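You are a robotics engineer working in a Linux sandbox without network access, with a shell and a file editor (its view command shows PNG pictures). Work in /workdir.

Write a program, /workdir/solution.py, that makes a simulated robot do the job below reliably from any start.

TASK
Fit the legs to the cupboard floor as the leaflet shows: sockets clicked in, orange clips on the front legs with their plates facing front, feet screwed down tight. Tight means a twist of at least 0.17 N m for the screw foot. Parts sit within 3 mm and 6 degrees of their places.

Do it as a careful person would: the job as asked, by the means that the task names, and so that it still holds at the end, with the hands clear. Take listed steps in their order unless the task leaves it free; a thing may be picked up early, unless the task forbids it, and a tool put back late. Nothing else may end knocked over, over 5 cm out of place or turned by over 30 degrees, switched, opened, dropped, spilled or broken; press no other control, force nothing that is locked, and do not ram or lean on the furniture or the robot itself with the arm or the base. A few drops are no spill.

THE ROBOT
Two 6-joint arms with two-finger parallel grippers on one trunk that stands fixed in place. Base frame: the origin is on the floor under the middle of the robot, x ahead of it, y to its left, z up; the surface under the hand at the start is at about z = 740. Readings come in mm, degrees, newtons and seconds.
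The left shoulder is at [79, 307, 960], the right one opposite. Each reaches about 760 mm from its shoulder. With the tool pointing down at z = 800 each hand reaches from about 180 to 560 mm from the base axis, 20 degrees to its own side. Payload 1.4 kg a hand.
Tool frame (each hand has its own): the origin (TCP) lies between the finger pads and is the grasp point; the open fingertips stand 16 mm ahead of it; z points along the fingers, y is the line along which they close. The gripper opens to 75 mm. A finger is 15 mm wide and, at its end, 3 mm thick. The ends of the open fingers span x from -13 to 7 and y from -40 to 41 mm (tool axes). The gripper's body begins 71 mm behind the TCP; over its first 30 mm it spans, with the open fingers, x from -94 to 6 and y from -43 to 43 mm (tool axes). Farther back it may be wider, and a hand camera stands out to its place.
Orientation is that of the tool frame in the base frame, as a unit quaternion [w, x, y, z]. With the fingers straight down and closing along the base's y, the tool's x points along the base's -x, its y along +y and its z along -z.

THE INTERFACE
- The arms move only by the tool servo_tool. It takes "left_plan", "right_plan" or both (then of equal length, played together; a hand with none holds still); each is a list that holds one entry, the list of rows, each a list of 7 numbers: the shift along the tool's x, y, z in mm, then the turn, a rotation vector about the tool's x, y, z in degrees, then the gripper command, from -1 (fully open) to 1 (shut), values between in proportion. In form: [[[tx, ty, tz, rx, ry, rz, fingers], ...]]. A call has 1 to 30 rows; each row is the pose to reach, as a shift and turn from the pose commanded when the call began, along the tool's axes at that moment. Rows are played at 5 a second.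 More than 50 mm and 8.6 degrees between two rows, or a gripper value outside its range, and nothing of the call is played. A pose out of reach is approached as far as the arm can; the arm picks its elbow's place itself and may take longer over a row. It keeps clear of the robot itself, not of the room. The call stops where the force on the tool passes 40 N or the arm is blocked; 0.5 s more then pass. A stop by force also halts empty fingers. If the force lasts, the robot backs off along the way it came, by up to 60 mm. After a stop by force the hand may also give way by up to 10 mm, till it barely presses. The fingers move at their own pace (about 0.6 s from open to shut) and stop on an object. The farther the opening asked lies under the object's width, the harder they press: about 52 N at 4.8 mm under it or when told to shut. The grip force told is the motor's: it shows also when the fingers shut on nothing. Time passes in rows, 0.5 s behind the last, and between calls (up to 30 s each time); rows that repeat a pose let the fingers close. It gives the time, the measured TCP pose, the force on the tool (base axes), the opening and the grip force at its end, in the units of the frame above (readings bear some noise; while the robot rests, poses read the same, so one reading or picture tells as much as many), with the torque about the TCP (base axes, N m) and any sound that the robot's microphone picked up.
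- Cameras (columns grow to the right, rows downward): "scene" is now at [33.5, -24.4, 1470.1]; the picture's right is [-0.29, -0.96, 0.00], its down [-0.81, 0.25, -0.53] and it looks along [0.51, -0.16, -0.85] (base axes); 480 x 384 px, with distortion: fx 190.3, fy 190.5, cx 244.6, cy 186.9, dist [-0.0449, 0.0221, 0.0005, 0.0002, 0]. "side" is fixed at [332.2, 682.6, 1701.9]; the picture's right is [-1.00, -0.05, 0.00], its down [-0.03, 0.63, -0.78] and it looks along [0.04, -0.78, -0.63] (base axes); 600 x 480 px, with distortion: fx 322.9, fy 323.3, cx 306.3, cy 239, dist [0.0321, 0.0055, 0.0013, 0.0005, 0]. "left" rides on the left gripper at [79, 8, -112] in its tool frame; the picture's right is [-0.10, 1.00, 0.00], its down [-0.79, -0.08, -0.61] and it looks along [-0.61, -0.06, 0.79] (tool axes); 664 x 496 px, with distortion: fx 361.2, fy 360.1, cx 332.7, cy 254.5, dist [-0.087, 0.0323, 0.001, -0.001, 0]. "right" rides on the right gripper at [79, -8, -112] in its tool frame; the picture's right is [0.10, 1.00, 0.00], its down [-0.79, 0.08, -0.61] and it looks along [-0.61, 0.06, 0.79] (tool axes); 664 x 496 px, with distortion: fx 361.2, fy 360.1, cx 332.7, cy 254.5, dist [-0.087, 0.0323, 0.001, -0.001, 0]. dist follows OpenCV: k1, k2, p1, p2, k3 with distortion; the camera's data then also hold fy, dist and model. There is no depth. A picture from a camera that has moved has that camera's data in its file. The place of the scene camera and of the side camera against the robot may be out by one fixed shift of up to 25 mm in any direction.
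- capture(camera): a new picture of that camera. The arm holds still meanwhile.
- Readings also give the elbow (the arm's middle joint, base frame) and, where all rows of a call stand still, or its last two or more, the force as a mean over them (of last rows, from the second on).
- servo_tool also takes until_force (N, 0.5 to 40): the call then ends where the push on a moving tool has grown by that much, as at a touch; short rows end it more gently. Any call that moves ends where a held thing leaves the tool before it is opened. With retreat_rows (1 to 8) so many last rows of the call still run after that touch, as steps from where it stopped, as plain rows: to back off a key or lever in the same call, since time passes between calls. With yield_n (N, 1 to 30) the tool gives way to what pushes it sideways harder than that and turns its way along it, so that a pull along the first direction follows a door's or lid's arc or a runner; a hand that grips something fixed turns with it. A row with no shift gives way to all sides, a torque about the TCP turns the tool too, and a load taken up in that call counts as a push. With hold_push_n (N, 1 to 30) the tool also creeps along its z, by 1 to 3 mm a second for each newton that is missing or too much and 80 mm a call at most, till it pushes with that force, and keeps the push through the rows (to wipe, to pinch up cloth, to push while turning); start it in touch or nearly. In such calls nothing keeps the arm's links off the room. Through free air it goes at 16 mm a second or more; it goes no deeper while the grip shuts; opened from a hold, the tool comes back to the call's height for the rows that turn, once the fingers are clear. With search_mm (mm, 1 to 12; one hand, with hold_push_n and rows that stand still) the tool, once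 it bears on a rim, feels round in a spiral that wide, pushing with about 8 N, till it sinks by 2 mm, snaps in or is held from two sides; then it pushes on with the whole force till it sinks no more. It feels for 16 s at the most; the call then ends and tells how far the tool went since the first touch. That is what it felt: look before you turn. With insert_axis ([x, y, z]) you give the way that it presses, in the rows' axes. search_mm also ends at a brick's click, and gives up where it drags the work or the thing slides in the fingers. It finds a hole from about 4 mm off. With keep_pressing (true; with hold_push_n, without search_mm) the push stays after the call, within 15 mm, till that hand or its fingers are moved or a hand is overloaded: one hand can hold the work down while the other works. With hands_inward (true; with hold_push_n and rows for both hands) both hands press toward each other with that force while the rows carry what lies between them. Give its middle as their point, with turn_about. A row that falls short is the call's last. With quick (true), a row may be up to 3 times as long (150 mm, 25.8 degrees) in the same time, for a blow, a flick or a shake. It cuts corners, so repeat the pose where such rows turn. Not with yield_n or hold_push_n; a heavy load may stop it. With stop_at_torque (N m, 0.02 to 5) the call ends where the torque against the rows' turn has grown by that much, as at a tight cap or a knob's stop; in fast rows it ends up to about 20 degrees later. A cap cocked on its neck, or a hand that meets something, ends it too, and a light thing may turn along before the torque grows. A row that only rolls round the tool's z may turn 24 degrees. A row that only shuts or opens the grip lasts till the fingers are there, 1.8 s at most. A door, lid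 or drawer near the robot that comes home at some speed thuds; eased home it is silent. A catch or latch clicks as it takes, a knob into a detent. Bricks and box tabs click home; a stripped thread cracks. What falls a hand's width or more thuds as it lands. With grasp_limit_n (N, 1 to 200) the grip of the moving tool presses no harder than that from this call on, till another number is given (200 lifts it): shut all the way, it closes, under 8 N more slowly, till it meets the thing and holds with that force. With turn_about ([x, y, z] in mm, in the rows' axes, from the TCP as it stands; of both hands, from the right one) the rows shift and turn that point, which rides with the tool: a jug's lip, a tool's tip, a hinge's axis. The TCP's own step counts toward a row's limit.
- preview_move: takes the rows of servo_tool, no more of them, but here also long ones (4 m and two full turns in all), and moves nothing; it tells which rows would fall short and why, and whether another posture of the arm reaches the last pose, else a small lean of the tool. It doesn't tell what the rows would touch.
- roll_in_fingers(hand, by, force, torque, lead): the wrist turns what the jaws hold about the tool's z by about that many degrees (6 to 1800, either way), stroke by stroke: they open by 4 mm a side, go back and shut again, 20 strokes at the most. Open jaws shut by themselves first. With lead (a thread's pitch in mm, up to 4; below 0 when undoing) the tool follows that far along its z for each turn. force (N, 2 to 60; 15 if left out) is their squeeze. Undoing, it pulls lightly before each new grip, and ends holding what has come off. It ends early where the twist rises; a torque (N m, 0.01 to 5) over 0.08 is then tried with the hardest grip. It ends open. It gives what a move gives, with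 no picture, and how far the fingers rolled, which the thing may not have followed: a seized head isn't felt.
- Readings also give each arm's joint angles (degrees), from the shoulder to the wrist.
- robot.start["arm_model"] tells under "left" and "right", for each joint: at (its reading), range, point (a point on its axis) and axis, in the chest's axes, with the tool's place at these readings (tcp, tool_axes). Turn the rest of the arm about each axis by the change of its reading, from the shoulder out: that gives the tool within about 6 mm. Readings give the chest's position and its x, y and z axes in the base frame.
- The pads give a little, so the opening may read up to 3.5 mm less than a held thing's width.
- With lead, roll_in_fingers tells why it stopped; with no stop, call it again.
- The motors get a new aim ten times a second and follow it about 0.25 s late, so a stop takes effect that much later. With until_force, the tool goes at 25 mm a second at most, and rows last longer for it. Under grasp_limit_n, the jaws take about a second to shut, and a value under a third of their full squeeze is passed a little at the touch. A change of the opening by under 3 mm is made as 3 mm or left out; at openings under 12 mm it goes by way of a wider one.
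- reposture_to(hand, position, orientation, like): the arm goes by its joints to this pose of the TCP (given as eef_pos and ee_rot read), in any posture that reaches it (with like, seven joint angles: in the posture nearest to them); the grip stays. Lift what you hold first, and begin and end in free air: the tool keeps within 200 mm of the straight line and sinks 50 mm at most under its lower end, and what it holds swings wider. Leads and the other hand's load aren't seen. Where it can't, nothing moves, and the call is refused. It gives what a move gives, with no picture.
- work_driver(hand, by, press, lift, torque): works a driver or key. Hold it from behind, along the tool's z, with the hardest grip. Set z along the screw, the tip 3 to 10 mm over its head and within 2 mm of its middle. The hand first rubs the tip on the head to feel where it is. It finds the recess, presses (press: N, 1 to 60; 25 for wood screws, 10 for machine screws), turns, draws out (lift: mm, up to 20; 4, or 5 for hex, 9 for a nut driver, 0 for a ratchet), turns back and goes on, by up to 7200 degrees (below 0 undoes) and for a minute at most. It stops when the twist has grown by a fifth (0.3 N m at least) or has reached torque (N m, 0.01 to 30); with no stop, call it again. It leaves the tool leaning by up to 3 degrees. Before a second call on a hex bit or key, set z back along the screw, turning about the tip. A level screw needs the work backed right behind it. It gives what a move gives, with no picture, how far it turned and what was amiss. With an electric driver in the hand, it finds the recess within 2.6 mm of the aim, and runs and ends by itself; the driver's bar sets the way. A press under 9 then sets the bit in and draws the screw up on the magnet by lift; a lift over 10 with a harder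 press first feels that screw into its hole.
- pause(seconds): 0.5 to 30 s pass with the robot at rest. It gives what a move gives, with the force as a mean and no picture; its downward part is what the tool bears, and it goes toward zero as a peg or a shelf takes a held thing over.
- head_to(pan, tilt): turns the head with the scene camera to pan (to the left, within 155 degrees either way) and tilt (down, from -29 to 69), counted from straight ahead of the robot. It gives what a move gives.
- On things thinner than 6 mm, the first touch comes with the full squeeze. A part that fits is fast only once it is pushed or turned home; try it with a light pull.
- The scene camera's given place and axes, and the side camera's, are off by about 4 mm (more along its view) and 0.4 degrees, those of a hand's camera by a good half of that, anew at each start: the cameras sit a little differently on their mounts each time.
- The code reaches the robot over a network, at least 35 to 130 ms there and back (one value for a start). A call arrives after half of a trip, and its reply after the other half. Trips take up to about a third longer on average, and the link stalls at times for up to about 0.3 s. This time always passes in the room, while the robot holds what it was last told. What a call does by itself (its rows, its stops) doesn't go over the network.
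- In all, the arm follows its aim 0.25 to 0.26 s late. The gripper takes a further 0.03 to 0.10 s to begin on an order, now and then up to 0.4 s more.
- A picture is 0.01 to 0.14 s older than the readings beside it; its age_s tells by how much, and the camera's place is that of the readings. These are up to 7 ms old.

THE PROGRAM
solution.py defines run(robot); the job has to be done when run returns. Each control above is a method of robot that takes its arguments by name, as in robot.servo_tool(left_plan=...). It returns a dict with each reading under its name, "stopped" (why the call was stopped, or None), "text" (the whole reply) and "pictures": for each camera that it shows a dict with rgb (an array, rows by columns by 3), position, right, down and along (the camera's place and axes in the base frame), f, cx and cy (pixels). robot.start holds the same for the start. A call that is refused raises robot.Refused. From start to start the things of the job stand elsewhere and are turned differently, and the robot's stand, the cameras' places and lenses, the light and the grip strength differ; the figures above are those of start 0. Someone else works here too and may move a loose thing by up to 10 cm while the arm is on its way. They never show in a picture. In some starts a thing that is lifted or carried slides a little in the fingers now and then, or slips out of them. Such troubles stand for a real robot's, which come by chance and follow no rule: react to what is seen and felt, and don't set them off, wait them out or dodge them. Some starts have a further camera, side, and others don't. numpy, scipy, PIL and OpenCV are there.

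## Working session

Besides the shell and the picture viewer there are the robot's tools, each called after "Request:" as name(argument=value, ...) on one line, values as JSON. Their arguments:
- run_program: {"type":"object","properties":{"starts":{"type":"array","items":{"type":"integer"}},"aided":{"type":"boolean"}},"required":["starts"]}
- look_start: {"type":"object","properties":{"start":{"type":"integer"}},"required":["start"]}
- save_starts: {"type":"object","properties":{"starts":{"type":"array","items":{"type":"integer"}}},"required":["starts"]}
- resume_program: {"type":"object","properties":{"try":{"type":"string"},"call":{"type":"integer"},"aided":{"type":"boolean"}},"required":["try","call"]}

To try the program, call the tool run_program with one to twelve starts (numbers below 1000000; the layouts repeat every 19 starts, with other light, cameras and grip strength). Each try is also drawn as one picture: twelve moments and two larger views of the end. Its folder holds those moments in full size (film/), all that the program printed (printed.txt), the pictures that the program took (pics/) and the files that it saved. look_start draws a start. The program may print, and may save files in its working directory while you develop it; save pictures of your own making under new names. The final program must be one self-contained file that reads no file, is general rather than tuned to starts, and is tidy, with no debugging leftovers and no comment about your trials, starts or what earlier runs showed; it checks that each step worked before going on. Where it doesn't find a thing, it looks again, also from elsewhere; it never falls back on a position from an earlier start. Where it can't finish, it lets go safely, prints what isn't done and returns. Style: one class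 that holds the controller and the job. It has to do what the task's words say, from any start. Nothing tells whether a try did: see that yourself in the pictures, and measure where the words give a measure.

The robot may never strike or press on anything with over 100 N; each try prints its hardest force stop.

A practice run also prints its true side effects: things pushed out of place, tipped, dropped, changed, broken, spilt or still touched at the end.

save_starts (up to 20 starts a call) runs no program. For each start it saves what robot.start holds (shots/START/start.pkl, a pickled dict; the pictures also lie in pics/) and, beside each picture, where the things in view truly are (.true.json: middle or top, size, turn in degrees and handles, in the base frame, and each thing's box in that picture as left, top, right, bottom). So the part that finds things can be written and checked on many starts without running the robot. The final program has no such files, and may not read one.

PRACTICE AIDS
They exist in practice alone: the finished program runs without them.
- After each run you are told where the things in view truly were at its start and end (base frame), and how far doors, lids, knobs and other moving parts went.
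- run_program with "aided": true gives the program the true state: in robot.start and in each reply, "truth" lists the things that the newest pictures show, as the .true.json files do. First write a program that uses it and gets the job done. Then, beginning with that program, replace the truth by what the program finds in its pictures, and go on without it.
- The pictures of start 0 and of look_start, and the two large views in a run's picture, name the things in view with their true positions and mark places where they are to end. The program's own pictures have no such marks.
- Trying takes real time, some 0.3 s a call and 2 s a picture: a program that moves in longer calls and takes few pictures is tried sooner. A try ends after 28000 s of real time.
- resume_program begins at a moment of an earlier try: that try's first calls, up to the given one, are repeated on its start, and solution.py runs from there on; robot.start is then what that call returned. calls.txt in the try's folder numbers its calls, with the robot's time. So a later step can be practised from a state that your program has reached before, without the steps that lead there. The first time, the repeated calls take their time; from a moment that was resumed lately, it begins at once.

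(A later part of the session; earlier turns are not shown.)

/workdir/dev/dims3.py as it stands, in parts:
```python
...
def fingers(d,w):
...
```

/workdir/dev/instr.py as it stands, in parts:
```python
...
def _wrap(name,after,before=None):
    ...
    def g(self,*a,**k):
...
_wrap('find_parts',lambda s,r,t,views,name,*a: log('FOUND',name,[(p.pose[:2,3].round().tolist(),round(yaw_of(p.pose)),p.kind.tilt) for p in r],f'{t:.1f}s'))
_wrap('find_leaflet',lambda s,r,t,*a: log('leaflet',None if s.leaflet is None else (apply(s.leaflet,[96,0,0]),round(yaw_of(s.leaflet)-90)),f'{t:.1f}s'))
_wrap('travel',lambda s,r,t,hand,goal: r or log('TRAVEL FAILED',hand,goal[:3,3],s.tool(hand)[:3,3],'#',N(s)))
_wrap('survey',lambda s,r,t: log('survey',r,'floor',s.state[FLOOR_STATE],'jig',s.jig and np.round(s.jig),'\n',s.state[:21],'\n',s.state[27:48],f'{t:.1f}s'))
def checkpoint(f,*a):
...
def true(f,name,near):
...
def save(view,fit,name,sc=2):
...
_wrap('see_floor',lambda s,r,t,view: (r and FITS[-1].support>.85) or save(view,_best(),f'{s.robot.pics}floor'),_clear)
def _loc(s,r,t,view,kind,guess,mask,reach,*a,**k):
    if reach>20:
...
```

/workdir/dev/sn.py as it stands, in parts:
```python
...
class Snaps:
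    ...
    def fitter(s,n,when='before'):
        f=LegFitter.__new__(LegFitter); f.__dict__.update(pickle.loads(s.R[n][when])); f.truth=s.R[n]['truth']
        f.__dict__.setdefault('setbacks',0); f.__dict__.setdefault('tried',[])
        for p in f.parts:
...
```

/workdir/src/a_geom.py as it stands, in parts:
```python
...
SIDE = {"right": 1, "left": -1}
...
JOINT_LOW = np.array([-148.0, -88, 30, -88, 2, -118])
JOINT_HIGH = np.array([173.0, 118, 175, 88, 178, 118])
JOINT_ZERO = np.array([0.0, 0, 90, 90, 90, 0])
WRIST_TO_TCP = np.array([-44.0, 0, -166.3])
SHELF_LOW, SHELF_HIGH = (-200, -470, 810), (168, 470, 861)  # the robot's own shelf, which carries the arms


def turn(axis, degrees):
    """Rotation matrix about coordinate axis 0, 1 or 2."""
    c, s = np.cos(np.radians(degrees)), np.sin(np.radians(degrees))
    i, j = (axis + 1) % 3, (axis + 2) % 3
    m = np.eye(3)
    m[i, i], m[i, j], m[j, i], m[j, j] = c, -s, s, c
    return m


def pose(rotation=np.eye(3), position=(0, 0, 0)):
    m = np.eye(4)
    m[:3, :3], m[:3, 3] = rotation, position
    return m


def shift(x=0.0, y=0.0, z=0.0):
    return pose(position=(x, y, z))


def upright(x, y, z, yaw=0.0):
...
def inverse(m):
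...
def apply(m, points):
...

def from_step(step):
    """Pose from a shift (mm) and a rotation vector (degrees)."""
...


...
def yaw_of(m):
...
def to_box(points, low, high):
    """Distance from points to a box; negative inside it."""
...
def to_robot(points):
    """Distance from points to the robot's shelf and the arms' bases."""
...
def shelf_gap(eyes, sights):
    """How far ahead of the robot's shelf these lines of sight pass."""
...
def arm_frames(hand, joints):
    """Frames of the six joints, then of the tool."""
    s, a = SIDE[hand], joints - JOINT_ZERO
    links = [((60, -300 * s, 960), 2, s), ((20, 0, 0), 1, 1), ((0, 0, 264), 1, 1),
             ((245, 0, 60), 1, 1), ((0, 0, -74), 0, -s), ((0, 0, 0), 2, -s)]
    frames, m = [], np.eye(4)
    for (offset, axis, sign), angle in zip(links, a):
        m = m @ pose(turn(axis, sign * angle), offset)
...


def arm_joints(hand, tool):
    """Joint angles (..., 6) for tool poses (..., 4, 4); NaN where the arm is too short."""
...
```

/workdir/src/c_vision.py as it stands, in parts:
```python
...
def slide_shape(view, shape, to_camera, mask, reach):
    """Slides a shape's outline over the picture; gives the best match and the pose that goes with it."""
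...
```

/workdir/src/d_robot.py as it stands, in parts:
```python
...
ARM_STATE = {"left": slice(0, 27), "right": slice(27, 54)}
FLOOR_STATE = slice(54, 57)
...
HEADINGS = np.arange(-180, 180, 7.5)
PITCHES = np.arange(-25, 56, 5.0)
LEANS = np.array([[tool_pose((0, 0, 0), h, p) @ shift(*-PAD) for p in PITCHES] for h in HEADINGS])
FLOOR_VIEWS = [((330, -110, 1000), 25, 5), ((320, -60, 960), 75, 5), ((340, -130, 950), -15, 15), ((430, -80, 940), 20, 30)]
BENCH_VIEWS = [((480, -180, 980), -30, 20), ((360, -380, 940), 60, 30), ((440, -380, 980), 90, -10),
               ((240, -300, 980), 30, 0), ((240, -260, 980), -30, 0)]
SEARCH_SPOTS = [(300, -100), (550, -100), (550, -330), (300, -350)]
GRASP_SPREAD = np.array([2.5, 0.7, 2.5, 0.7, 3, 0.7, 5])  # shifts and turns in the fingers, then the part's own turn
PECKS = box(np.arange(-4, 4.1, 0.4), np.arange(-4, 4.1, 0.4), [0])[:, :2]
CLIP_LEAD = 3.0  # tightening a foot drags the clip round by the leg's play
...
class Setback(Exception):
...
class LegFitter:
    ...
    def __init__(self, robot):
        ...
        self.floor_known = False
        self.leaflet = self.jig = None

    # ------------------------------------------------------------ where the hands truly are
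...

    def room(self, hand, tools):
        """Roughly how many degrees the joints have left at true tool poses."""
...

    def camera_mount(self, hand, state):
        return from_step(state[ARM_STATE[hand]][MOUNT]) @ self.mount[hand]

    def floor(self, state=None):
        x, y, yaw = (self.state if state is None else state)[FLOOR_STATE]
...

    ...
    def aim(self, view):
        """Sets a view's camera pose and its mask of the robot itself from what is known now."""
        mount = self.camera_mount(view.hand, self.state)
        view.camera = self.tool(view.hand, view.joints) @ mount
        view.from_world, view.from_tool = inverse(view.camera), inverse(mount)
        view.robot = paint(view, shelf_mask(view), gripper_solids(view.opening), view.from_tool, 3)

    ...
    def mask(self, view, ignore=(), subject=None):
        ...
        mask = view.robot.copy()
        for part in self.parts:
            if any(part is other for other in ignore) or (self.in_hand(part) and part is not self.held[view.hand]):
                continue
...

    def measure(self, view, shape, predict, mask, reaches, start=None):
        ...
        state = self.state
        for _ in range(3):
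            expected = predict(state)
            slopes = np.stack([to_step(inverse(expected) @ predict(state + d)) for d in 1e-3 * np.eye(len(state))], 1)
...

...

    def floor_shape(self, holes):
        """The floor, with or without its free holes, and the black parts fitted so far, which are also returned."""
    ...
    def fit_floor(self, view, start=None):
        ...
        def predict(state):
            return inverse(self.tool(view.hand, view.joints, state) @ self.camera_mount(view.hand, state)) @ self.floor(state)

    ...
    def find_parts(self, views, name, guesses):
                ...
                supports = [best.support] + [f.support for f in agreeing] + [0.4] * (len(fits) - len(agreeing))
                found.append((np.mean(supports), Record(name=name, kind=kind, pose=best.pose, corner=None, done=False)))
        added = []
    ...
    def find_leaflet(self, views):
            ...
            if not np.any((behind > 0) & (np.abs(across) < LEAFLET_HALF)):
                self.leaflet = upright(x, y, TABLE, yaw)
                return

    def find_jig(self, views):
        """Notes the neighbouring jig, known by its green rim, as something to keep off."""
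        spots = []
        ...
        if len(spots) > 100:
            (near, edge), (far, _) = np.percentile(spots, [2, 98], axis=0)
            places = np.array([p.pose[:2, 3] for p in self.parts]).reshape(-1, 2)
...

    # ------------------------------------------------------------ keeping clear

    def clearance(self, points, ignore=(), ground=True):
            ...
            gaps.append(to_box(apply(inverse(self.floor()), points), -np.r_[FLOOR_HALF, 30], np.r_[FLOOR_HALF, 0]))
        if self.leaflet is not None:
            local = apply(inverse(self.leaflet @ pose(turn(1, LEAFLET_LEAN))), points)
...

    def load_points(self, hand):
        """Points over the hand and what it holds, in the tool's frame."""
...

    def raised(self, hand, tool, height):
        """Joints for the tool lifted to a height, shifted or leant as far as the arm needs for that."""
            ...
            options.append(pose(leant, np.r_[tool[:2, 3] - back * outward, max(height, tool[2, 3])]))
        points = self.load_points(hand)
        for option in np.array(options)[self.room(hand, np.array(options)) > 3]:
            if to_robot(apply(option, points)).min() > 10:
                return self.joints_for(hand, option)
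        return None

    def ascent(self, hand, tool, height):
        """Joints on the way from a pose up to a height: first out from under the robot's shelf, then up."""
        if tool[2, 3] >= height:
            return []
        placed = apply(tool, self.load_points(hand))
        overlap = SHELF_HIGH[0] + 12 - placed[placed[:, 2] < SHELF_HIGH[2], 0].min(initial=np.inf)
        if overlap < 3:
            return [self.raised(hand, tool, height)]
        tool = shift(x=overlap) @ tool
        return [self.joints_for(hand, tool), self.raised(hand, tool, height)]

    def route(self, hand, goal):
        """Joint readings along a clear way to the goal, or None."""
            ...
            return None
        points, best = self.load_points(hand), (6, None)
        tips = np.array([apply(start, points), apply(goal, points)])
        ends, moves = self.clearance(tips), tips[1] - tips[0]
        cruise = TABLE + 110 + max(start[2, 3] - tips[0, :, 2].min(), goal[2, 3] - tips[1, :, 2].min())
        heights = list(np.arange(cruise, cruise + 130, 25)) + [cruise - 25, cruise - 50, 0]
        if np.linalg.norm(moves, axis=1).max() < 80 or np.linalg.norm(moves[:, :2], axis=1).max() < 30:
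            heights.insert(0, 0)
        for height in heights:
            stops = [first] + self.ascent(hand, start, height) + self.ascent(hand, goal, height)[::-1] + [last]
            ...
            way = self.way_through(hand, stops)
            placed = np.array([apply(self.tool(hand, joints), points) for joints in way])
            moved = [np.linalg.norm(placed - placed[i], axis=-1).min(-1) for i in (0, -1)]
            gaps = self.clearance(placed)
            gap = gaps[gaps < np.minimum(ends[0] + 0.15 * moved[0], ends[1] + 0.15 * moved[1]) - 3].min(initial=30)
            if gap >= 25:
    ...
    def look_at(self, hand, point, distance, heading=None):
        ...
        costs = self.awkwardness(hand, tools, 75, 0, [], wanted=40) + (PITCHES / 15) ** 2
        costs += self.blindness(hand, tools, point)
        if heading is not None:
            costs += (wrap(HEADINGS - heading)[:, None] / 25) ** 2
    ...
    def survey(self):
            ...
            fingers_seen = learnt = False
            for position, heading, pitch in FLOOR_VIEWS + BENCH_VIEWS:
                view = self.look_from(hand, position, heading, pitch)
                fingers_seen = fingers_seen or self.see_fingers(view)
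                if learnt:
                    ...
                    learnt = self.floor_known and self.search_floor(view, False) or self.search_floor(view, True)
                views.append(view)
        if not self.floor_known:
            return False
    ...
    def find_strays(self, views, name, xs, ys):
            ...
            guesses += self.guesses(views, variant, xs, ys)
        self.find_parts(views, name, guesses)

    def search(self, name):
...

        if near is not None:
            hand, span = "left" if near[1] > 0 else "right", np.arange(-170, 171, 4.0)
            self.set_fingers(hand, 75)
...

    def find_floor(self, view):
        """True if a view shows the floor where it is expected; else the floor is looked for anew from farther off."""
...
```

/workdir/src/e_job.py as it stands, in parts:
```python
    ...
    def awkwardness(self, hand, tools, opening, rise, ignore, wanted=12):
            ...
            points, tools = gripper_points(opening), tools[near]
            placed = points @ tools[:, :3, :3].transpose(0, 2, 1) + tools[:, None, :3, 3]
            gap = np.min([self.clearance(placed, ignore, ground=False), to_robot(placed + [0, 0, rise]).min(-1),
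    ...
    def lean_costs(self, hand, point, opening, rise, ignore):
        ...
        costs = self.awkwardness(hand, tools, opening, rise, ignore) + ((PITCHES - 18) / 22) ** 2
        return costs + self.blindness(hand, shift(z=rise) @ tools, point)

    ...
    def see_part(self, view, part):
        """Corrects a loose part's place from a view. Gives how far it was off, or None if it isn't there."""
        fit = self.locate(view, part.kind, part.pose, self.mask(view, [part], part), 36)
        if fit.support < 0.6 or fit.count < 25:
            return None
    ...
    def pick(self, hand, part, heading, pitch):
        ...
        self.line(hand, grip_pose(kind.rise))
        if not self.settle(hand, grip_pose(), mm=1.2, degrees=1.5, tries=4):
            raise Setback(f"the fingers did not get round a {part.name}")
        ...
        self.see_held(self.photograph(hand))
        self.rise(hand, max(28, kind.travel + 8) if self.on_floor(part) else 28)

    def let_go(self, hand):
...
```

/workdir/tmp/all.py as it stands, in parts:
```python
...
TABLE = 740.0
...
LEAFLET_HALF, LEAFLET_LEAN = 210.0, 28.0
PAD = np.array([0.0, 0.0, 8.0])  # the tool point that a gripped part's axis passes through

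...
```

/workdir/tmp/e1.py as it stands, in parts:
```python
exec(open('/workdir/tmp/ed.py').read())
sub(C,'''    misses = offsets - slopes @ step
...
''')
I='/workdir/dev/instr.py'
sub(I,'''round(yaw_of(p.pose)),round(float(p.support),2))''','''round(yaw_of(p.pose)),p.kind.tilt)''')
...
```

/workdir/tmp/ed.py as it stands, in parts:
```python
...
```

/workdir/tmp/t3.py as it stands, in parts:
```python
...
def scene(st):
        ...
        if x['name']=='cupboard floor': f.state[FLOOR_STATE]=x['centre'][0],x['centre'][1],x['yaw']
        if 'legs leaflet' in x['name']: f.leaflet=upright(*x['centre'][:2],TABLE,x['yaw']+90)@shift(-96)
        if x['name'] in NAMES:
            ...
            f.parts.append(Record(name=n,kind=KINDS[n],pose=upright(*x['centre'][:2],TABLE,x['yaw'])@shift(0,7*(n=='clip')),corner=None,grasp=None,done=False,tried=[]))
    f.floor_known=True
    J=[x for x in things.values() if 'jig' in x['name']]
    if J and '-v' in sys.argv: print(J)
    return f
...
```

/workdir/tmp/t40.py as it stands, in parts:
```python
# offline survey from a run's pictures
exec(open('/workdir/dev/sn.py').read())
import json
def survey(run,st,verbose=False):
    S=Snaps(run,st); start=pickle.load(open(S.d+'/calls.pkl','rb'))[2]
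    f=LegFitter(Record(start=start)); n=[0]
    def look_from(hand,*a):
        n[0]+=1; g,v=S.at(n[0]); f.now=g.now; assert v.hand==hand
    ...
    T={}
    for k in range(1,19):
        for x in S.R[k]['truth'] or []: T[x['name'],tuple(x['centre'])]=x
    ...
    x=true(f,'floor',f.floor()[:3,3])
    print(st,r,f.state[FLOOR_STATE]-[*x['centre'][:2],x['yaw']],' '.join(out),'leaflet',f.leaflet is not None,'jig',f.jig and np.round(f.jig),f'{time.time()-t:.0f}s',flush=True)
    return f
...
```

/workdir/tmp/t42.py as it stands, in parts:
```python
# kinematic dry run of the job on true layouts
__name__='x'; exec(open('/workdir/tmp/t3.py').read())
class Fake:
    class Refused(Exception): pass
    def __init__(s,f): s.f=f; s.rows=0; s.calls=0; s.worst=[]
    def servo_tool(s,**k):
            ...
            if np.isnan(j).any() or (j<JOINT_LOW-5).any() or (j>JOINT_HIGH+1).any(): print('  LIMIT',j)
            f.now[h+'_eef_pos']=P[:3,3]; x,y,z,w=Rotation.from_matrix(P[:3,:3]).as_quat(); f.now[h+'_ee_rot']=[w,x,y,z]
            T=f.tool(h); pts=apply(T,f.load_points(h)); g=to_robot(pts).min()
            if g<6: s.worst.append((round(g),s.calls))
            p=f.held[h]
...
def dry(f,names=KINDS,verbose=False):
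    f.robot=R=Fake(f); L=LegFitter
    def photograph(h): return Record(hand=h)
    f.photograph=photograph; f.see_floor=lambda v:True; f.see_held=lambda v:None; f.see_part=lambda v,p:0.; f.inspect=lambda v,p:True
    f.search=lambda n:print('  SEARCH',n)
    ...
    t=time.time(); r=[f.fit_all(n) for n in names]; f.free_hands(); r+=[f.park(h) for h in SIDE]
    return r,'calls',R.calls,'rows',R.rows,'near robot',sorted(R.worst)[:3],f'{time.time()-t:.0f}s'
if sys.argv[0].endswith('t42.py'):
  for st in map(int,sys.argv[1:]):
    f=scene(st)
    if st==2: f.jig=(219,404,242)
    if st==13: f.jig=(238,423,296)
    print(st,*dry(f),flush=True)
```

View /workdir/tmp/a.png

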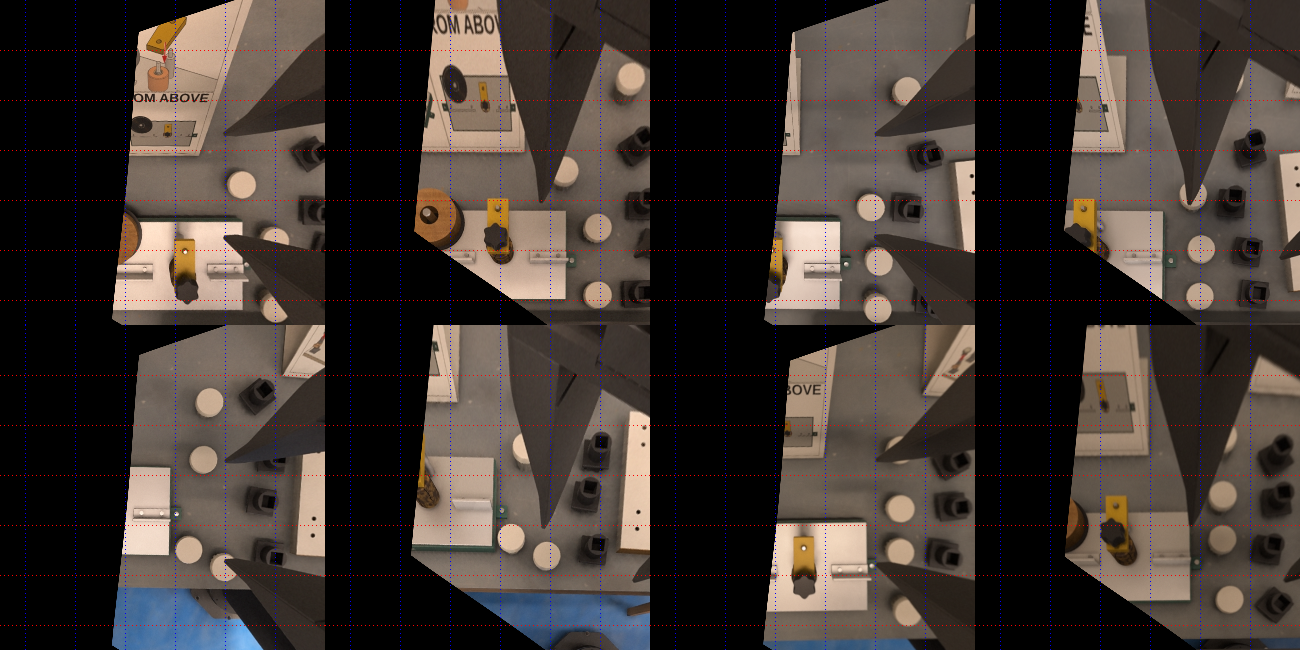

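```bash
cd /workdir && cat > tmp/e2.py <<'EOF'
exec(open('/workdir/tmp/ed.py').read())
sub(A,'''SHELF_LOW, SHELF_HIGH = (-200, -470, 810), (168, 470, 861)  # the robot's own shelf, which carries the arms
''','''SHELF_EDGE = (163, 0, 857)  # on the upper front edge of the robot's own shelf, which carries the arms
SHELF_LOW, SHELF_HIGH = (-200, -470, 810), (168, 470, 861)  # the box round it that the hands keep out of
''')
cut(A,'def turn(axis','def shift(','''def turn(axis, degrees):
    """Rotation matrices about coordinate axis 0, 1 or 2."""
    c, s = np.cos(np.radians(degrees)), np.sin(np.radians(degrees))
    i, j = (axis + 1) % 3, (axis + 2) % 3
    m = np.zeros(c.shape + (3, 3))
    m[..., axis, axis], m[..., i, i], m[..., i, j], m[..., j, i], m[..., j, j] = 1, c, -s, s, c
    return m


def pose(rotation=np.eye(3), position=(0, 0, 0)):
    m = np.zeros(rotation.shape[:-2] + (4, 4))
    m[..., :3, :3], m[..., :3, 3], m[..., 3, 3] = rotation, position, 1
    return m


''')
sub(A,'''def from_step(''','''def apply_each(poses, points):
    return points @ np.swapaxes(poses[..., :3, :3], -1, -2) + poses[..., None, :3, 3]


def from_step(''')
sub(A,'''    s, a = SIDE[hand], joints - JOINT_ZERO
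''','''    s, angles = SIDE[hand], np.transpose(joints - JOINT_ZERO)
''')
sub(A,"in zip(links, a):","in zip(links, angles):")
sub(B,'''PAD = np''','''JIG_BOXES = [((-93, 15, 0), (93, 450, 16)), ((-20, -3, 0), (20, 110, 42)), ((-93, 105, 0), (105, 450, 110))]
JIG_LEAFLET = (205, 305, 0)  # like the boxes, from the tip of the green tab that holds the neighbouring jig down
PAD = np''')
sub(D,"PITCHES = np.arange(-25, 56, 5.0)","PITCHES = np.arange(-35, 56, 5.0)")
cut(D,'FLOOR_VIEWS =','SEARCH_SPOTS','''FLOOR_VIEWS = [((330, -110, 1000), 25, 5), ((320, -60, 960), 75, 5), ((340, -130, 950), -15, 15),
               ((430, -80, 940), 20, 30)]
SHELF_VIEW = ((185, -130, 930), 0, 0)
BENCH_VIEWS = [((480, -180, 980), -30, 20), ((360, -380, 940), 60, 30), ((440, -380, 980), 90, -10),
               ((240, -300, 980), 30, 0), ((240, -260, 980), -30, 0), ((270, -250, 990), 0, -20)]
''')
sub(D,"SEARCH_SPOTS = [(300, -100), (550, -100), (550, -330), (300, -350)]","SEARCH_SPOTS = [(270, -100), (550, -100), (550, -330), (270, -350)]")
sub(D,"        self.leaflet = self.jig = None\n","        self.leaflets, self.jig = [], None\n")
cut(D,'    def room(self','    def camera_mount','''    def rough_joints(self, hand, tools):
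        """The joints' true angles at many true tool poses, and roughly what they read there."""
        errors, base = self.arm_errors(hand, np.array([0.0, 40, 70, 50, 90, 0]), self.state)
        angles = arm_joints(hand, inverse(base) @ tools)
        return angles, angles - errors

    def room(self, hand, tools):
        """Roughly how many degrees the joints have left at true tool poses."""
        angles, readings = self.rough_joints(hand, tools)
        room = np.minimum(readings - JOINT_LOW, JOINT_HIGH - readings).min(-1)
        return np.nan_to_num(np.minimum(room, angles[..., 2] - JOINT_LOW[2]), nan=-90)

    def robot_gap(self, hand, tools, opening):
        """How near the hand comes to the robot itself: truly, or by the readings, which the controller goes by."""
        read, points = arm_frames(hand, self.rough_joints(hand, tools)[1])[-1], gripper_points(opening)
        return np.fmin(to_robot(apply_each(tools, points)), to_robot(apply_each(read, points)) - 4).min(-1)

''')
sub(D,'''    def floor_shape(self''','''    def see_shelf(self, view):
        """Ties what is seen to the robot itself by its shelf's edge, in a view from over the shelf."""
        edge = shift(*SHELF_EDGE) @ shift(y=view.camera[1, 3])
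        mask, shape = view.robot * 0, make_shape("dark", [], [], [rectangle(150, 150, 0) - [150, 0, 0]])
        mask[190:] = mask[:, :190] = mask[:, -190:] = 1
        start = slide_shape(view, shape, view.from_world @ edge, mask, 44)[1]
        fit = self.measure(view, shape, lambda state: inverse(self.camera(view, state)) @ edge, mask, (9, 5, 3, 2.5), start)
        if fit.support > 0.7 and fit.surprise < 4.5:
            self.learn(view, fit)

    def floor_shape(self''')
sub(D,'''    def floor(self, state=None):''','''    def camera(self, view, state):
        return self.tool(view.hand, view.joints, state) @ self.camera_mount(view.hand, state)

    def floor(self, state=None):''')
sub(D,'''        mount = self.camera_mount(view.hand, self.state)
        view.camera = self.tool(view.hand, view.joints) @ mount
        view.from_world, view.from_tool = inverse(view.camera), inverse(mount)
''','''        view.camera = self.camera(view, self.state)
        view.from_world, view.from_tool = inverse(view.camera), inverse(self.camera_mount(view.hand, self.state))
''')
sub(D,"return inverse(self.tool(view.hand, view.joints, state) @ self.camera_mount(view.hand, state)) @ self.floor(state)","return inverse(self.camera(view, state)) @ self.floor(state)")
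sub(D,"                self.leaflet = upright(x, y, TABLE, yaw)\n","                self.leaflets.append(upright(x, y, TABLE, yaw))\n")
cut(D,'''            (near, edge), (far, _) =''','''    # ------------------------------------------------------------ keeping clear''','''            tip = np.percentile(spots[:, 1], 2)
            jig = shift(np.median(spots[spots[:, 1] < tip + 8, 0]), tip, TABLE)
            places = apply(inverse(jig), np.array([p.pose[:3, 3] for p in self.parts]).reshape(-1, 3))
            if np.all(to_box(places, *JIG_BOXES[0]) > 0):
                self.jig = jig
                self.leaflets.append(jig @ shift(*JIG_LEAFLET))

''')
sub(D,'"""Notes the neighbouring jig, known by its green rim, as something to keep off."""','"""Notes the neighbouring jig, known by its green rim and tab, and its leaflet as things to keep off."""')
cut(D,'''        if self.leaflet is not None:''','''        for part in self.parts:
            if not self.in_hand(part) and not any''','''        for leaflet in self.leaflets:
            local = apply(inverse(leaflet @ pose(turn(1, LEAFLET_LEAN))), points)
            gaps.append(to_box(local, (0, -LEAFLET_HALF, 0), (150, LEAFLET_HALF, 300)) - 6)
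        if self.jig is not None:
            gaps += [to_box(points - self.jig[:3, 3], low, high) for low, high in JIG_BOXES]
''')
cut(D,'''        points = self.load_points(hand)
        for option in np.array(options)''','''    def route(''','''        for option in np.array(options)[self.room(hand, np.array(options)) > 3]:
            if self.load_gap(hand, option) > 10:
                return self.joints_for(hand, option)
        return None

    def ascent(self, hand, tool, height):
        """Joints on the way from a pose up to a height: first out from under the robot's shelf, then up."""
        if tool[2, 3] >= height:
            return []
        upward = np.array([shift(z=z) @ tool for z in np.linspace(0, height - tool[2, 3], 8)])
        out = next((x for x in range(0, 120, 8) if self.load_gap(hand, shift(x) @ upward).min() > 8), 0)
        tool = shift(out) @ tool
        return [self.joints_for(hand, tool)][:out] + [self.raised(hand, tool, height)]

''')
cut(D,'''    def load_points(self''','''    def raised(''','''    def widest(self, hand):
        return max(self.opening(hand), 37.5 * (1 - self.fingers[hand]))

    def load_points(self, hand):
        """Points over the hand and what it holds, in the tool's frame."""
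        points, part = gripper_points(self.widest(hand)), self.held[hand]
        if part is not None:
            rings = [circle(radius, z, 10) for radius, top in KINDS[part.name].tiers for z in (0, top / 2, top)]
            points = np.r_[points, apply(part.grasp, np.concatenate(rings))]
        return points

    def load_gap(self, hand, tools):
        """How near the hand or what it holds comes to the robot itself at true tool poses."""
        placed = apply_each(tools, self.load_points(hand))
        return np.minimum(to_robot(placed).min(-1), self.robot_gap(hand, tools, self.widest(hand)))

''')
cut(D,'''        points, best = self.load_points(hand), (6, None)''','''        cruise =''','''        points, best = self.load_points(hand), (6, None)

        def gaps_at(tools):
            return np.minimum(self.clearance(apply_each(tools, points)), self.load_gap(hand, tools))

        tips = apply_each(np.array([start, goal]), points)
        ends, moves = gaps_at(np.array([start, goal])), tips[1] - tips[0]
''')
sub(D,'''            placed = np.array([apply(self.tool(hand, joints), points) for joints in way])
''','''            tools = np.array([self.tool(hand, joints) for joints in way])
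            placed, gaps = apply_each(tools, points), gaps_at(tools)
''')
sub(D,'''            gaps = self.clearance(placed)
''','')
sub(D,'''        costs += self.blindness(hand, tools, point)
''','''        costs += self.blindness(hand, tools, (max(point[0] - distance / 4, SHELF_EDGE[0]), point[1], TABLE))
''')
sub(D,'''            for position, heading, pitch in FLOOR_VIEWS + BENCH_VIEWS:
                view = self.look_from(hand, position, heading, pitch)
''','''            for outlook in FLOOR_VIEWS + [SHELF_VIEW] + BENCH_VIEWS:
                view = self.look_from(hand, *outlook)
''')
sub(D,'''                views.append(view)
        if not self.floor_known:''','''                if outlook is SHELF_VIEW:
                    self.see_shelf(view)
                views.append(view)
        if not self.floor_known:''')
sub(D,"                found.append((np.mean(supports), Record(name=name, kind=kind, pose=best.pose, corner=None, done=False)))",
"""                part = Record(name=name, kind=kind, pose=best.pose, corner=None, done=False)
                found.append((np.mean(supports) - 0.05 * (kind is not KINDS[name]), part))""")
sub(D,"        self.find_parts(views, name, guesses)\n","        return self.find_parts(views, name, guesses)\n")
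cut(D,'''        if near is not None:
            hand, span''','''    def find_floor''','''        def find(hand, xs, ys):
            fallen = [part for part in self.find_strays(views, name, xs, ys) if part.kind is not KINDS[name]]
            for part in fallen:
                look(hand, *self.middle_of(part)[:2], 230, None)
            if fallen:
                self.parts = [p for p in self.parts if not any(p is part for part in fallen)]
                self.find_strays(views, name, xs, ys)

        if near is not None:
            hand, span = "left" if near[1] > 0 else "right", np.arange(-170, 171, 4.0)
            self.set_fingers(hand, 75)
            for heading in (-45, 45, 0):
                look(hand, *near, 380, heading)
            find(hand, near[0] + span, near[1] + span)
        for hand in SIDE:
            if self.missing(name):
                self.set_fingers(hand, 75)
                for (x, y), heading in itertools.product(SEARCH_SPOTS, (-30, 60)):
                    look(hand, x, y * SIDE[hand], 340, heading * SIDE[hand])
                find(hand, *BENCH_GRID)

''')
cut(E,'''            placed = points @ tools''','''            sway =''','''            placed = apply_each(tools, points)
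            own = np.minimum(self.robot_gap(hand, tools, opening), self.robot_gap(hand, shift(z=rise) @ tools, opening))
            gap = np.min([self.clearance(placed, ignore, ground=False), 0.6 * own - 1,
                          self.clearance(placed[:, points[:, 2] < -10], ignore)], 0)
''')
sub(E,"return costs + self.blindness(hand, shift(z=rise) @ tools, point)","return costs + np.minimum(self.blindness(hand, shift(z=rise) @ tools, point), 5)")
sub(E,'''        fit = self.locate(view, part.kind, part.pose, self.mask(view, [part], part), 36)
''','''        if shelf_gap(view.camera[:3, 3], self.middle_of(part) - view.camera[:3, 3]) < 0:
            return None
        fit = self.locate(view, part.kind, part.pose, self.mask(view, [part], part), 36)
''')
sub(E,"Gives how far it was off, or None if it isn't there.","Gives how far it was off, or None if it isn't seen.")
cut(E,'''        for _ in range(3):
            if not self.travel(hand, grip_pose(kind.rise)):''','''        if not self.settle(hand, grip_pose(), mm=1.2''','''        def hover():
            if np.isinf(self.awkwardness(hand, grip_pose()[None], kind.opening, kind.rise, [part])[0]):
                raise Setback(f"a {part.name} has to be taken another way")
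            if not self.travel(hand, grip_pose(kind.rise)):
                raise Setback(f"the way to a {part.name} is blocked")

        for _ in range(3):
            hover()
            moved = self.see_part(self.photograph(hand), part)
            if moved is None:
                view = self.look_at(hand, self.middle_of(part), 240)
                if view is None or self.see_part(view, part) is None:
                    self.forget(part, part.pose[:2, 3])
                    raise Setback(f"a {part.name} is not where it was")
                hover()
            if moved is None or moved < 7:
                break
        self.line(hand, grip_pose(kind.rise))
''')
sub(E,'''        self.rise(hand, max(28, kind.travel + 8) if self.on_floor(part) else 28)
''','''        lifted = shift(z=max(28, kind.travel + 8) if self.on_floor(part) else 28) @ self.tool(hand)
        self.line(hand, shift(x=np.clip(8 - self.load_gap(hand, lifted), 0, 15)) @ lifted)
''')
I='/workdir/dev/instr.py'
sub(I,"log('leaflet',None if s.leaflet is None else (apply(s.leaflet,[96,0,0]),round(yaw_of(s.leaflet)-90)),f'{t:.1f}s')","log('leaflet',[(apply(l,[96,0,0]),round(yaw_of(l)-90)) for l in s.leaflets],f'{t:.1f}s')")
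sub(I,"s.jig and np.round(s.jig)","None if s.jig is None else s.jig[:2,3]")
sub(I,"def _loc(","_wrap('see_shelf',lambda s,r,t,view: (log('SHELF',f'{FITS[-1].support:.2f}',FITS[-1].x,s.state[FLOOR_STATE],true(s,'floor',s.floor()[:3,3])),save(view,FITS[-1],f'{s.robot.pics}shelf')))\ndef _loc(")
S='/workdir/dev/sn.py'
sub(S,"f.__dict__.setdefault('setbacks',0);","""
        if 'leaflet' in f.__dict__: f.leaflets=[] if f.leaflet is None else [f.leaflet]; f.jig=None
        f.__dict__.setdefault('setbacks',0);""")
T='/workdir/tmp/t3.py'
sub(T,"f.leaflet=upright(*x['centre'][:2],TABLE,x['yaw']+90)@shift(-96)","f.leaflets.append(upright(*x['centre'][:2],TABLE,x['yaw']+90)@shift(-96))")
sub(T,"    f.floor_known=True\n","    f.floor_known=True\n    k={1:(286,590),5:(286,490)}.get(st) or [x['centre'] for x in things.values() if 'knob' in x['name']][0]; f.jig=shift(k[0]-8,k[1]-141,TABLE); f.leaflets.append(f.jig@shift(*JIG_LEAFLET))\n")
T='/workdir/tmp/t42.py'
sub(T,"""    if st==2: f.jig=(219,404,242)
    if st==13: f.jig=(238,423,296)
""","")
T='/workdir/tmp/t40.py'
sub(T,"'leaflet',f.leaflet is not None,'jig',f.jig and np.round(f.jig)","'leaflets',len(f.leaflets),'jig',None if f.jig is None else f.jig[:2,3]+[8,141]-f.state[54:56]+x['centre'][:2]")
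sub(T,"def survey(run,st,verbose=False):\n","def survey(run,st,verbose=False):\n    global SHELF_VIEW,BENCH_VIEWS\n    if int(run)<=18: BENCH_VIEWS=BENCH_VIEWS[:4]; LegFitter.see_shelf=lambda s,v:0\n")
sub(T,"for k in range(1,19):","for k in range(1,n[0]+1):")
EOF
python3 tmp/e2.py && (timeout 560 python3 tmp/t40.py 16 1 2 8 11 13 16 > tmp/o1.txt 2>&1 & timeout 560 python3 tmp/t40.py 18 20 21 23 24 27 33 > tmp/o2.txt 2>&1; wait); cat tmp/o1.txt tmp/o2.txt | sed 's/\].*leaflets/] leaflets/'; (timeout 300 python3 tmp/t3.py 0 1 2 3 4 5 6 7 8 9 > tmp/o1.txt 2>&1 & timeout 300 python3 tmp/t3.py 10 11 12 13 14 15 16 17 18 > tmp/o2.txt 2>&1; wait); cat tmp/o1.txt tmp/o2.txt
```

```text
1 True [-0.6  2.8  0.5] leaflets 2 jig [285.2 588.6] 12s
2 True [-1.8  2.1  0.2] leaflets 2 jig [285.8 386.4] 11s
8 True [-4.6 -3.4 -1.1] leaflets 2 jig [290.9 540.2] 11s
11 True [ 7.1 -1.7 -0.2] leaflets 2 jig [387.7 539.1] 11s
13 True [-4.4  3.8  0.7] leaflets 2 jig [332. 438.] 11s
16 True [-9.5  2.3  0.5] leaflets 2 jig [433.6 537.6] 11s
20 True [-1.2  2.7  0.5] leaflets 2 jig [284.8 588.7] 11s
21 True [-1.9  2.   0.1] leaflets 2 jig [287.8 388. ] 11s
23 True [ 8.  -6.5 -1.3] leaflets 2 jig [294.6 537.1] 11s
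24 True [ 5.9 -0.6 -0.2] leaflets 2 jig [289.9 486.9] 11s
27 True [-4.3 -3.3 -0.9] leaflets 2 jig [290.6 539.8] 11s
SEARCH leg
33 True [-4.1  0.7  0.1] leaflets 2 jig [294.8 491.3] 11s
0 [ 453. -126.   -9.] s: r30>3(2) r25>1(1) l20>2(1) l30>0(3) | l: r30>3(2) r20>1(1) r20>2(1) r15>0(2) | c: r20>0(1) r20>1(3) | f: l20>2(1)[l5 150] r30>1(3)[r20 142] l30>0(2)[r0 150] l50>3(6)[r40 98] 16s
1 [356.  87. -13.] s: l20>3(1) l20>1(1) l10>2(2) l-10>0(5) | l: r25>2(2) r20>1(1) l20>3(1) r0>0(9) | c: r20>1(2) r-5>0(7) | f: l20>3(1)[l5 150] l25>1(2)[l20 150] l15>0(1)[l0 150] l-5>2(4)[l0 150] 25s
2 [ 327. -108.  -86.] s: l25>1(2) l20>2(1) r20>3(1) l-5>0(5) | l: r25>2(1) r20>0(1) r15>3(1) r-20>1(8) | c: r15>0(2) r-10>1(6) | f: l20>2(1)[l5 150] l30>1(3)[r0 150] r35>3(3)[r0 150] l-10>0(7)[l0 150] 24s
3 [ 356. -118.  -88.] s: l20>0(1) l20>2(1) r20>3(1) r15>1(3) | l: r20>3(1) r25>2(1) r10>1(2) r15>0(1) | c: r15>0(2) r0>1(4) | f: l25>2(1)[l15 142] l20>0(1)[l0 150] r25>3(2)[r0 150] l45>1(5)[r0 150] 21s
4 [345.  35. -90.] s: l25>3(1) l20>1(1) l15>2(2) l-15>0(6) | l: r20>0(1) r20>3(1) l25>2(2) r10>1(2) | c: r20>0(2) r5>1(3) | f: l20>2(1)[l0 150] l25>3(2)[r5 150] l20>1(2)[l5 150] l-25>0(24)[l0 150] 25s
5 [345. -15. -90.] s: l20>1(1) l15>2(2) l25>3(2) l-5>0(4) | l: r20>0(1) r20>3(1) l30>2(2) r-20>1(9) | c: r20>0(2) r5>1(2) | f: l20>1(1)[r0 150] l20>2(2)[l5 150] l35>3(3)[r0 150] l-20>0(11)[l0 150] 23s
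6 [406.  30. -85.] s: l20>2(1) l20>1(1) l15>0(2) l30>3(2) | l: r20>1(1) l30>2(2) r30>0(2) r35>3(3) | c: r15>1(1) r20>0(2) | f: l20>2(1)[l5 150] l25>1(1)[r0 150] l15>0(2)[l0 150] l40>3(5)[r20 142] 16s
7 [327.  40. -87.] s: l15>1(1) l20>3(1) l15>2(2) l-20>0(8) | l: r20>0(1) r20>3(1) l25>2(2) r5>1(3) | c: r20>0(2) r10>1(2) | f: l20>1(1)[l5 150] l20>2(1)[l0 150] l30>3(2)[r5 150] l-5>0(4)[l0 150] 21s
8 [300.  40. -87.] s: l0>1(3) l20>2(1) l20>3(1) l-5>0(4) | l: r20>0(2) l20>2(2) r30>3(2) r5>1(3) | c: r15>0(2) r5>1(2) | f: l15>0(1)[l0 150] l20>1(1)[l0 150] l25>3(2)[r0 150] l-35>2(21)[l0 150] 24s
9 [440. -52. -88.] s: l25>2(1) l20>0(1) r25>3(2) l30>1(2) | l: r25>3(1) r20>0(1) r35>2(3) r15>1(2) | c: r20>1(1) r20>0(2) | f: l25>2(2)[l35 128] r35>3(3)[r20 142] l35>1(3)[r0 150] l10>0(10)[l0 150] 17s
10 [417.  19. -91.] s: l20>1(1) l20>2(1) l15>0(2) l40>3(4) | l: r15>1(1) r25>0(2) l25>2(2) r30>3(2) | c: r15>1(1) r25>0(3) | f: l25>2(1)[l10 150] l20>1(1)[r0 150] l15>0(2)[l0 150] l40>3(4)[r15 142] 15s
11 [453.  26.   7.] s: l15>2(1) l25>3(2) l20>0(1) r30>1(3) | l: r35>1(3) r20>0(1) r20>2(1) l25>3(2) | c: r15>0(2) r45>1(8) | f: l25>0(1)[r0 150] l30>3(2)[l30 128] l15>2(2)[l0 150] l40>1(4)[r50 112] 15s
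12 [445. -69. -90.] s: l25>2(2) r20>3(1) l20>0(1) r0>1(3) | l: r20>3(1) r20>0(1) r35>2(3) r10>1(2) | c: r20>0(2) r15>1(2) | f: l30>2(2)[l40 120] l20>0(1)[l0 150] r35>3(3)[r15 150] l35>1(3)[r0 150] 18s
13 [429. -76. -92.] s: l25>2(2) l20>0(1) r25>3(2) r0>1(3) | l: r30>2(2) r20>3(1) r10>0(2) r10>1(2) | c: r20>0(2) r0>1(4) | f: l25>2(2)[l35 120] l20>0(1)[l0 150] l30>1(2)[r0 150] r45>3(7)[r10 150] 20s
14 [367.  -9. -84.] s: l20>2(1) l20>1(1) r30>3(2) l-5>0(4) | l: r20>3(2) r30>2(2) r10>0(2) r0>1(17) | c: r15>0(2) r-15>1(8) | f: l20>2(1)[l5 150] l20>1(2)[r0 150] l35>3(3)[r5 150] l-20>0(8)[l0 150] 21s
15 [420.  -8. -89.] s: l20>2(1) l15>0(1) l30>1(2) r25>3(2) | l: r25>3(1) r15>1(1) r20>0(1) l30>2(3) | c: r20>1(1) r20>0(2) | f: l25>1(1)[r0 150] l20>2(2)[l15 150] l15>0(2)[l0 150] l40>3(4)[r15 150] 17s
16 [480.  24. -93.] s: l25>2(2) l20>1(1) l15>0(1) l40>3(4) | l: r20>1(1) r30>3(2) l30>2(3) r30>0(2) | c: r20>1(1) r35>0(5) | f: l25>1(1)[r0 150] l15>0(2)[l0 150] l45>3(5)[r40 120] l30>2(4)[l35 112] 13s
17 [319.  -8. -85.] s: l20>1(1) l25>3(2) l15>2(1) l-5>0(4) | l: r20>3(1) r15>0(2) r25>2(2) r10>1(2) | c: r15>0(2) r-5>1(4) | f: l20>2(1)[l0 150] l25>1(2)[r0 150] l30>3(2)[r0 150] l-5>0(4)[l0 150] 22s
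18 [487. -20. -88.] s: l25>2(2) l20>0(1) r35>3(3) l30>1(2) | l: r30>3(2) r20>1(1) l35>2(4) r30>0(2) | c: r15>1(2) r25>0(3) | f: l30>2(2)[l45 120] l15>0(2)[l0 150] l30>1(2)[r0 150] r50>3(7)[r40 112] 13s
```

```bash
cd /workdir && python3 - <<'EOF'
exec(open('/workdir/tmp/ed.py').read())
T='/workdir/tmp/t42.py'
sub(T,"""            f.now[h+'_eef_pos']=P""","""            if to_robot(apply(P,gripper_points(f.widest(h)))).min()<-1: s.blocked+=1; continue
            f.now[h+'_eef_pos']=P""")
sub(T,"s.worst=[]","s.worst=[]; s.blocked=0")
sub(T,"if g<6: s.worst","if g<3: s.worst")
sub(T,"f.see_part=lambda v,p:0.;","f.see_part=lambda v,p:None if shelf_gap(v.eye,f.middle_of(p)-v.eye)<0 else 0.;")
sub(T,"return Record(hand=h)","return Record(hand=h,eye=(f.tool(h)@f.mount[h])[:3,3])")
sub(T,"return r,'calls',R.calls,'rows',R.rows,","return all(r),'calls',R.calls,'blocked',R.blocked,")
sub(T,"""    f=scene(st)
""","""    f=scene(st%19); rng=np.random.default_rng(st)
    for h in SIDE: f.state[ARM_STATE[h]][:6]=rng.normal(size=6)*[.7,.7,.7,2,2,2]
""")
EOF
(timeout 570 python3 tmp/t42.py 4 8 14 23 27 33 42 46 52 1 2 > tmp/o1.txt 2>&1 & timeout 570 python3 tmp/t42.py 5 7 9 13 17 20 21 24 26 28 32 > tmp/o2.txt 2>&1; wait); cat tmp/o1.txt tmp/o2.txt | cut -c1-200 | head -80
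```

```text
4 True calls 486 blocked 0 near robot [] 29s
8 True calls 475 blocked 0 near robot [] 27s
Trying again: no hand can take a leg to its corner.
  SEARCH leg
Trying again: a leg can't be found.
  SEARCH leg
Trying again: a leg can't be found.
  SEARCH leg
Trying again: a leg can't be found.
  SEARCH leg
Trying again: a leg can't be found.
  SEARCH leg
Trying again: a leg can't be found.
  SEARCH leg
Trying again: a leg can't be found.
  SEARCH leg
Trying again: a leg can't be found.
  SEARCH leg
Trying again: a leg can't be found.
  SEARCH leg
Trying again: a leg can't be found.
14 False calls 475 blocked 0 near robot [] 31s
23 True calls 480 blocked 0 near robot [] 31s
Trying again: no hand can take a foot to its corner.
  SEARCH foot
Trying again: a foot can't be found.
  SEARCH foot
Trying again: a foot can't be found.
  SEARCH foot
Trying again: a foot can't be found.
  SEARCH foot
Trying again: a foot can't be found.
  SEARCH foot
Trying again: a foot can't be found.
  SEARCH foot
Trying again: a foot can't be found.
  SEARCH foot
Trying again: a foot can't be found.
  SEARCH foot
Trying again: a foot can't be found.
  SEARCH foot
Trying again: a foot can't be found.
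27 False calls 390 blocked 0 near robot [] 31s
33 True calls 490 blocked 0 near robot [(2, 100)] 29s
42 True calls 482 blocked 0 near robot [] 30s
46 True calls 474 blocked 0 near robot [] 27s
52 True calls 499 blocked 0 near robot [(2, 109)] 31s
1 True calls 487 blocked 0 near robot [] 30s
2 True calls 476 blocked 0 near robot [] 28s
5 True calls 482 blocked 0 near robot [] 27s
7 True calls 487 blocked 0 near robot [] 26s
9 True calls 488 blocked 0 near robot [] 24s
13 True calls 485 blocked 0 near robot [] 25s
17 True calls 485 blocked 0 near robot [] 29s
20 True calls 482 blocked 0 near robot [] 31s
21 True calls 480 blocked 0 near robot [] 29s
24 True calls 487 blocked 0 near robot [] 28s
26 True calls 484 blocked 0 near robot [] 27s
28 True calls 489 blocked 0 near robot [] 24s
32 True calls 483 blocked 0 near robot [] 27s
```

```bash
cd /workdir && cat > tmp/t49.py <<'EOF'
__name__='x'; exec(open('/workdir/tmp/t3.py').read())
for st,name,hand in((14,'leg','right'),(27,'foot','left')):
    f=scene(st%19); rng=np.random.default_rng(st)
    for h in SIDE: f.state[ARM_STATE[h]][:6]=rng.normal(size=6)*[.7,.7,.7,2,2,2]
    p=min(f.loose(name),key=lambda p:p.pose[0,3]); k=p.kind; f.parts=[p]
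    print(st,p.pose[:3,3],f.state[ARM_STATE[hand]][:6]); print('      ',' '.join(f'{q:11.0f}' for q in PITCHES[:9]))
    tools=shift(*apply(p.pose,[0,0,k.grip]))@LEANS; pts=gripper_points(k.opening)
    for i,h in enumerate(HEADINGS):
        if abs(h)>31: continue
        T=tools[i,:9]; U=shift(z=k.rise)@T
        room=np.minimum(f.room(hand,T),f.room(hand,U)); a=f.robot_gap(hand,T,k.opening); b=f.robot_gap(hand,U,k.opening)
        print(f'{h:6.1f}',' '.join(f'{r:3.0f}/{x:3.0f}/{y:3.0f}' for r,x,y in zip(room,a,b)))
    for T in tools[24,[0,3,6]]:
        for U in (T,shift(z=k.rise)@T):
            R=arm_frames(hand,f.rough_joints(hand,U)[1])[-1]; g=to_robot(apply(R,pts)); print(f.rough_joints(hand,U)[1],R[:3,3]-U[:3,3],pts[g.argmin()],apply(R,pts[g.argmin()]),g.min().round(1),to_robot(apply(U,pts)).min().round(1))
EOF
python3 tmp/t49.py
```

```text
14 [ 181. -178.  740.] [ 0.5 -0.7 -1.1 -5.8 -0.7  2.5]
               -35         -30         -25         -20         -15         -10          -5           0           5
 -30.0  22/-24/ -6  24/-26/ -7  26/-25/ -8  28/-26/ -8  29/-27/-10  27/-28/-11  25/-29/-12  23/-28/-13  21/-26/-14
 -22.5  20/-19/ -6  22/-21/ -7  24/-24/ -7  26/-24/ -7  28/-26/ -9  29/-28/-12  26/-29/-13  24/-28/-12  22/-26/-14
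 -15.0  17/-18/ -5  20/-19/ -6  23/-18/ -7  25/-21/ -7  27/-23/ -8  29/-24/-11  28/-26/-14  25/-28/-15  22/-26/-14
  -7.5  15/-13/ -3  18/-14/ -5  21/-17/ -7  24/-16/ -9  27/-17/ -9  29/-19/-10  29/-20/-13  26/-22/-16  23/-25/-17
   0.0  14/-13/ -2  17/-11/ -5  20/-14/ -7  23/-13/ -9  26/-14/-11  28/-16/-11  30/-17/-12  27/-20/-15  23/-22/-18
   7.5  12/-12/ -2  16/-15/ -4  19/-16/ -6  22/-15/ -8  25/-18/-10  28/-19/-12  31/-22/-13  27/-24/-15  24/-28/-18
  15.0  11/-16/ -5  14/-18/ -4  18/-17/ -5  21/-19/ -7  24/-21/ -9  28/-23/-11  31/-26/-13  28/-26/-15  24/-29/-17
  22.5  10/-19/ -6  14/-19/ -7  17/-20/ -7  20/-23/ -7  24/-24/ -8  27/-28/-11  30/-27/-13  28/-25/-17  24/-28/-26
  30.0   9/-21/ -6  13/-21/ -7  16/-24/ -8  20/-25/ -8  24/-27/ -9  27/-29/-10  30/-28/-12  29/-25/-19  24/-31/-30
[ 24.9  35.1 122.5  61.5  76.5  18.8] [-18.9 -14.4  15.6] [  6.5 -32.6   5.8] [ 159.1 -225.3  819. ] -8.9 12.3
[ 24.9  25.  119.8  74.2  76.5  18.8] [-18.1 -14.   14.9] [-6. 31. 16.] [ 160.4 -161.8  862.5] 1.5 3.1
[ 28.3  20.7 133.8  49.9  81.2  24.8] [-22.  -17.7  10.1] [  6.5 -28.   -4.3] [ 158.8 -223.4  821.6] -9.2 11.1
[ 28.3  10.6 128.7  65.1  81.2  24.8] [-21.1 -17.2   9.3] [-6. 31. 16.] [ 160.  -165.1  856.4] -4.6 4.2
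[ 33.6   6.6 144.8  39.5  87.9  31.5] [-22.8 -21.3   4. ] [  6.5  44.1 -24.7] [ 155.1 -153.7  830.3] -12.9 7.7
[ 33.6  -3.7 137.5  57.1  87.9  31.5] [-21.8 -20.6   3.2] [ 6.5 31.  16. ] [ 149.5 -169.1  852.5] -8.5 5.8
27 [178. 315. 740.] [-0.1  0.8 -0.3 -2.6 -0.9 -2.4]
               -35         -30         -25         -20         -15         -10          -5           0           5
 -30.0  34/ -7/-15  37/-12/-17  34/-16/-19  30/-21/-21  26/-23/-24  22/-27/-27  18/-29/-29  14/-29/-29  10/-29/-29
 -22.5  33/ -1/-13  36/ -4/-13  35/ -8/-13  31/-17/-17  27/-26/-27  23/-34/-35  19/-40/-40  15/-42/-42  11/-42/-42
 -15.0  32/  5/ -7  35/  2/ -9  36/ -4/-11  32/-17/-17  28/-28/-29  23/-39/-40  19/-48/-48  15/-54/-54  11/-55/-55
  -7.5  31/ 11/ -6  35/  8/ -5  37/ -2/ -5  33/-14/-15  28/-27/-27  24/-39/-39  20/-50/-50  15/-60/-61  11/-70/-70
   0.0  31/ 12/ -3  34/ 10/ -5  37/  1/ -6  33/-11/-12  29/-24/-24  24/-35/-36  20/-46/-47  15/-55/-56  11/-63/-63
   7.5  31/  8/ -8  34/  5/ -7  37/  1/ -7  33/-11/-12  29/-24/-24  24/-35/-36  20/-46/-47  16/-56/-57  11/-65/-66
  15.0  31/  1/ -9  34/ -2/-11  37/ -3/-13  33/-13/-14  29/-26/-26  24/-38/-38  20/-49/-49  15/-59/-60  11/-70/-71
  22.5  31/ -3/-14  35/ -6/-16  37/-10/-15  33/-15/-18  28/-27/-27  24/-38/-38  20/-48/-48  15/-55/-56  11/-59/-59
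  30.0  32/-10/-16  35/-14/-19  36/-19/-21  32/-23/-23  28/-27/-26  23/-33/-34  19/-40/-41  15/-44/-44  11/-44/-44
[ -3.2  36.3 129.   50.8  92.9  -0.4] [-3.8  0.4  9.3] [  6.5  48.5 -14.5] [181.  363.3 800.2] 16.3 26.5
[ -3.2  29.9 129.   57.2  92.9  -0.4] [-4.5  0.3  9.3] [ 6.5 41.6  5.8] [168.5 356.8 814.5] 0.5 8.8
[ -3.8  21.  142.   38.2  92.3  -1.3] [-5.5  0.2  7.2] [ 100.    0. -104.] [119.7 309.7 914.8] -7.5 -5.3
[ -3.8  13.9 140.6  46.6  92.3  -1.3] [-6.1  0.2  7.1] [ 100.    0. -104.] [119.1 309.6 945.7] -8.1 -5.3
[ -4.7   4.8 155.1  26.3  91.4  -2.4] [-6.6  0.1  4.6] [ 100.    0. -104.] [ 84.1 309.6 893.8] -42.1 -39.0
[ -4.7  -3.5 152.4  37.2  91.4  -2.4] [-7.2  0.   4.5] [ 100.    0. -104.] [ 83.5 309.5 924.7] -42.6 -39.0
```

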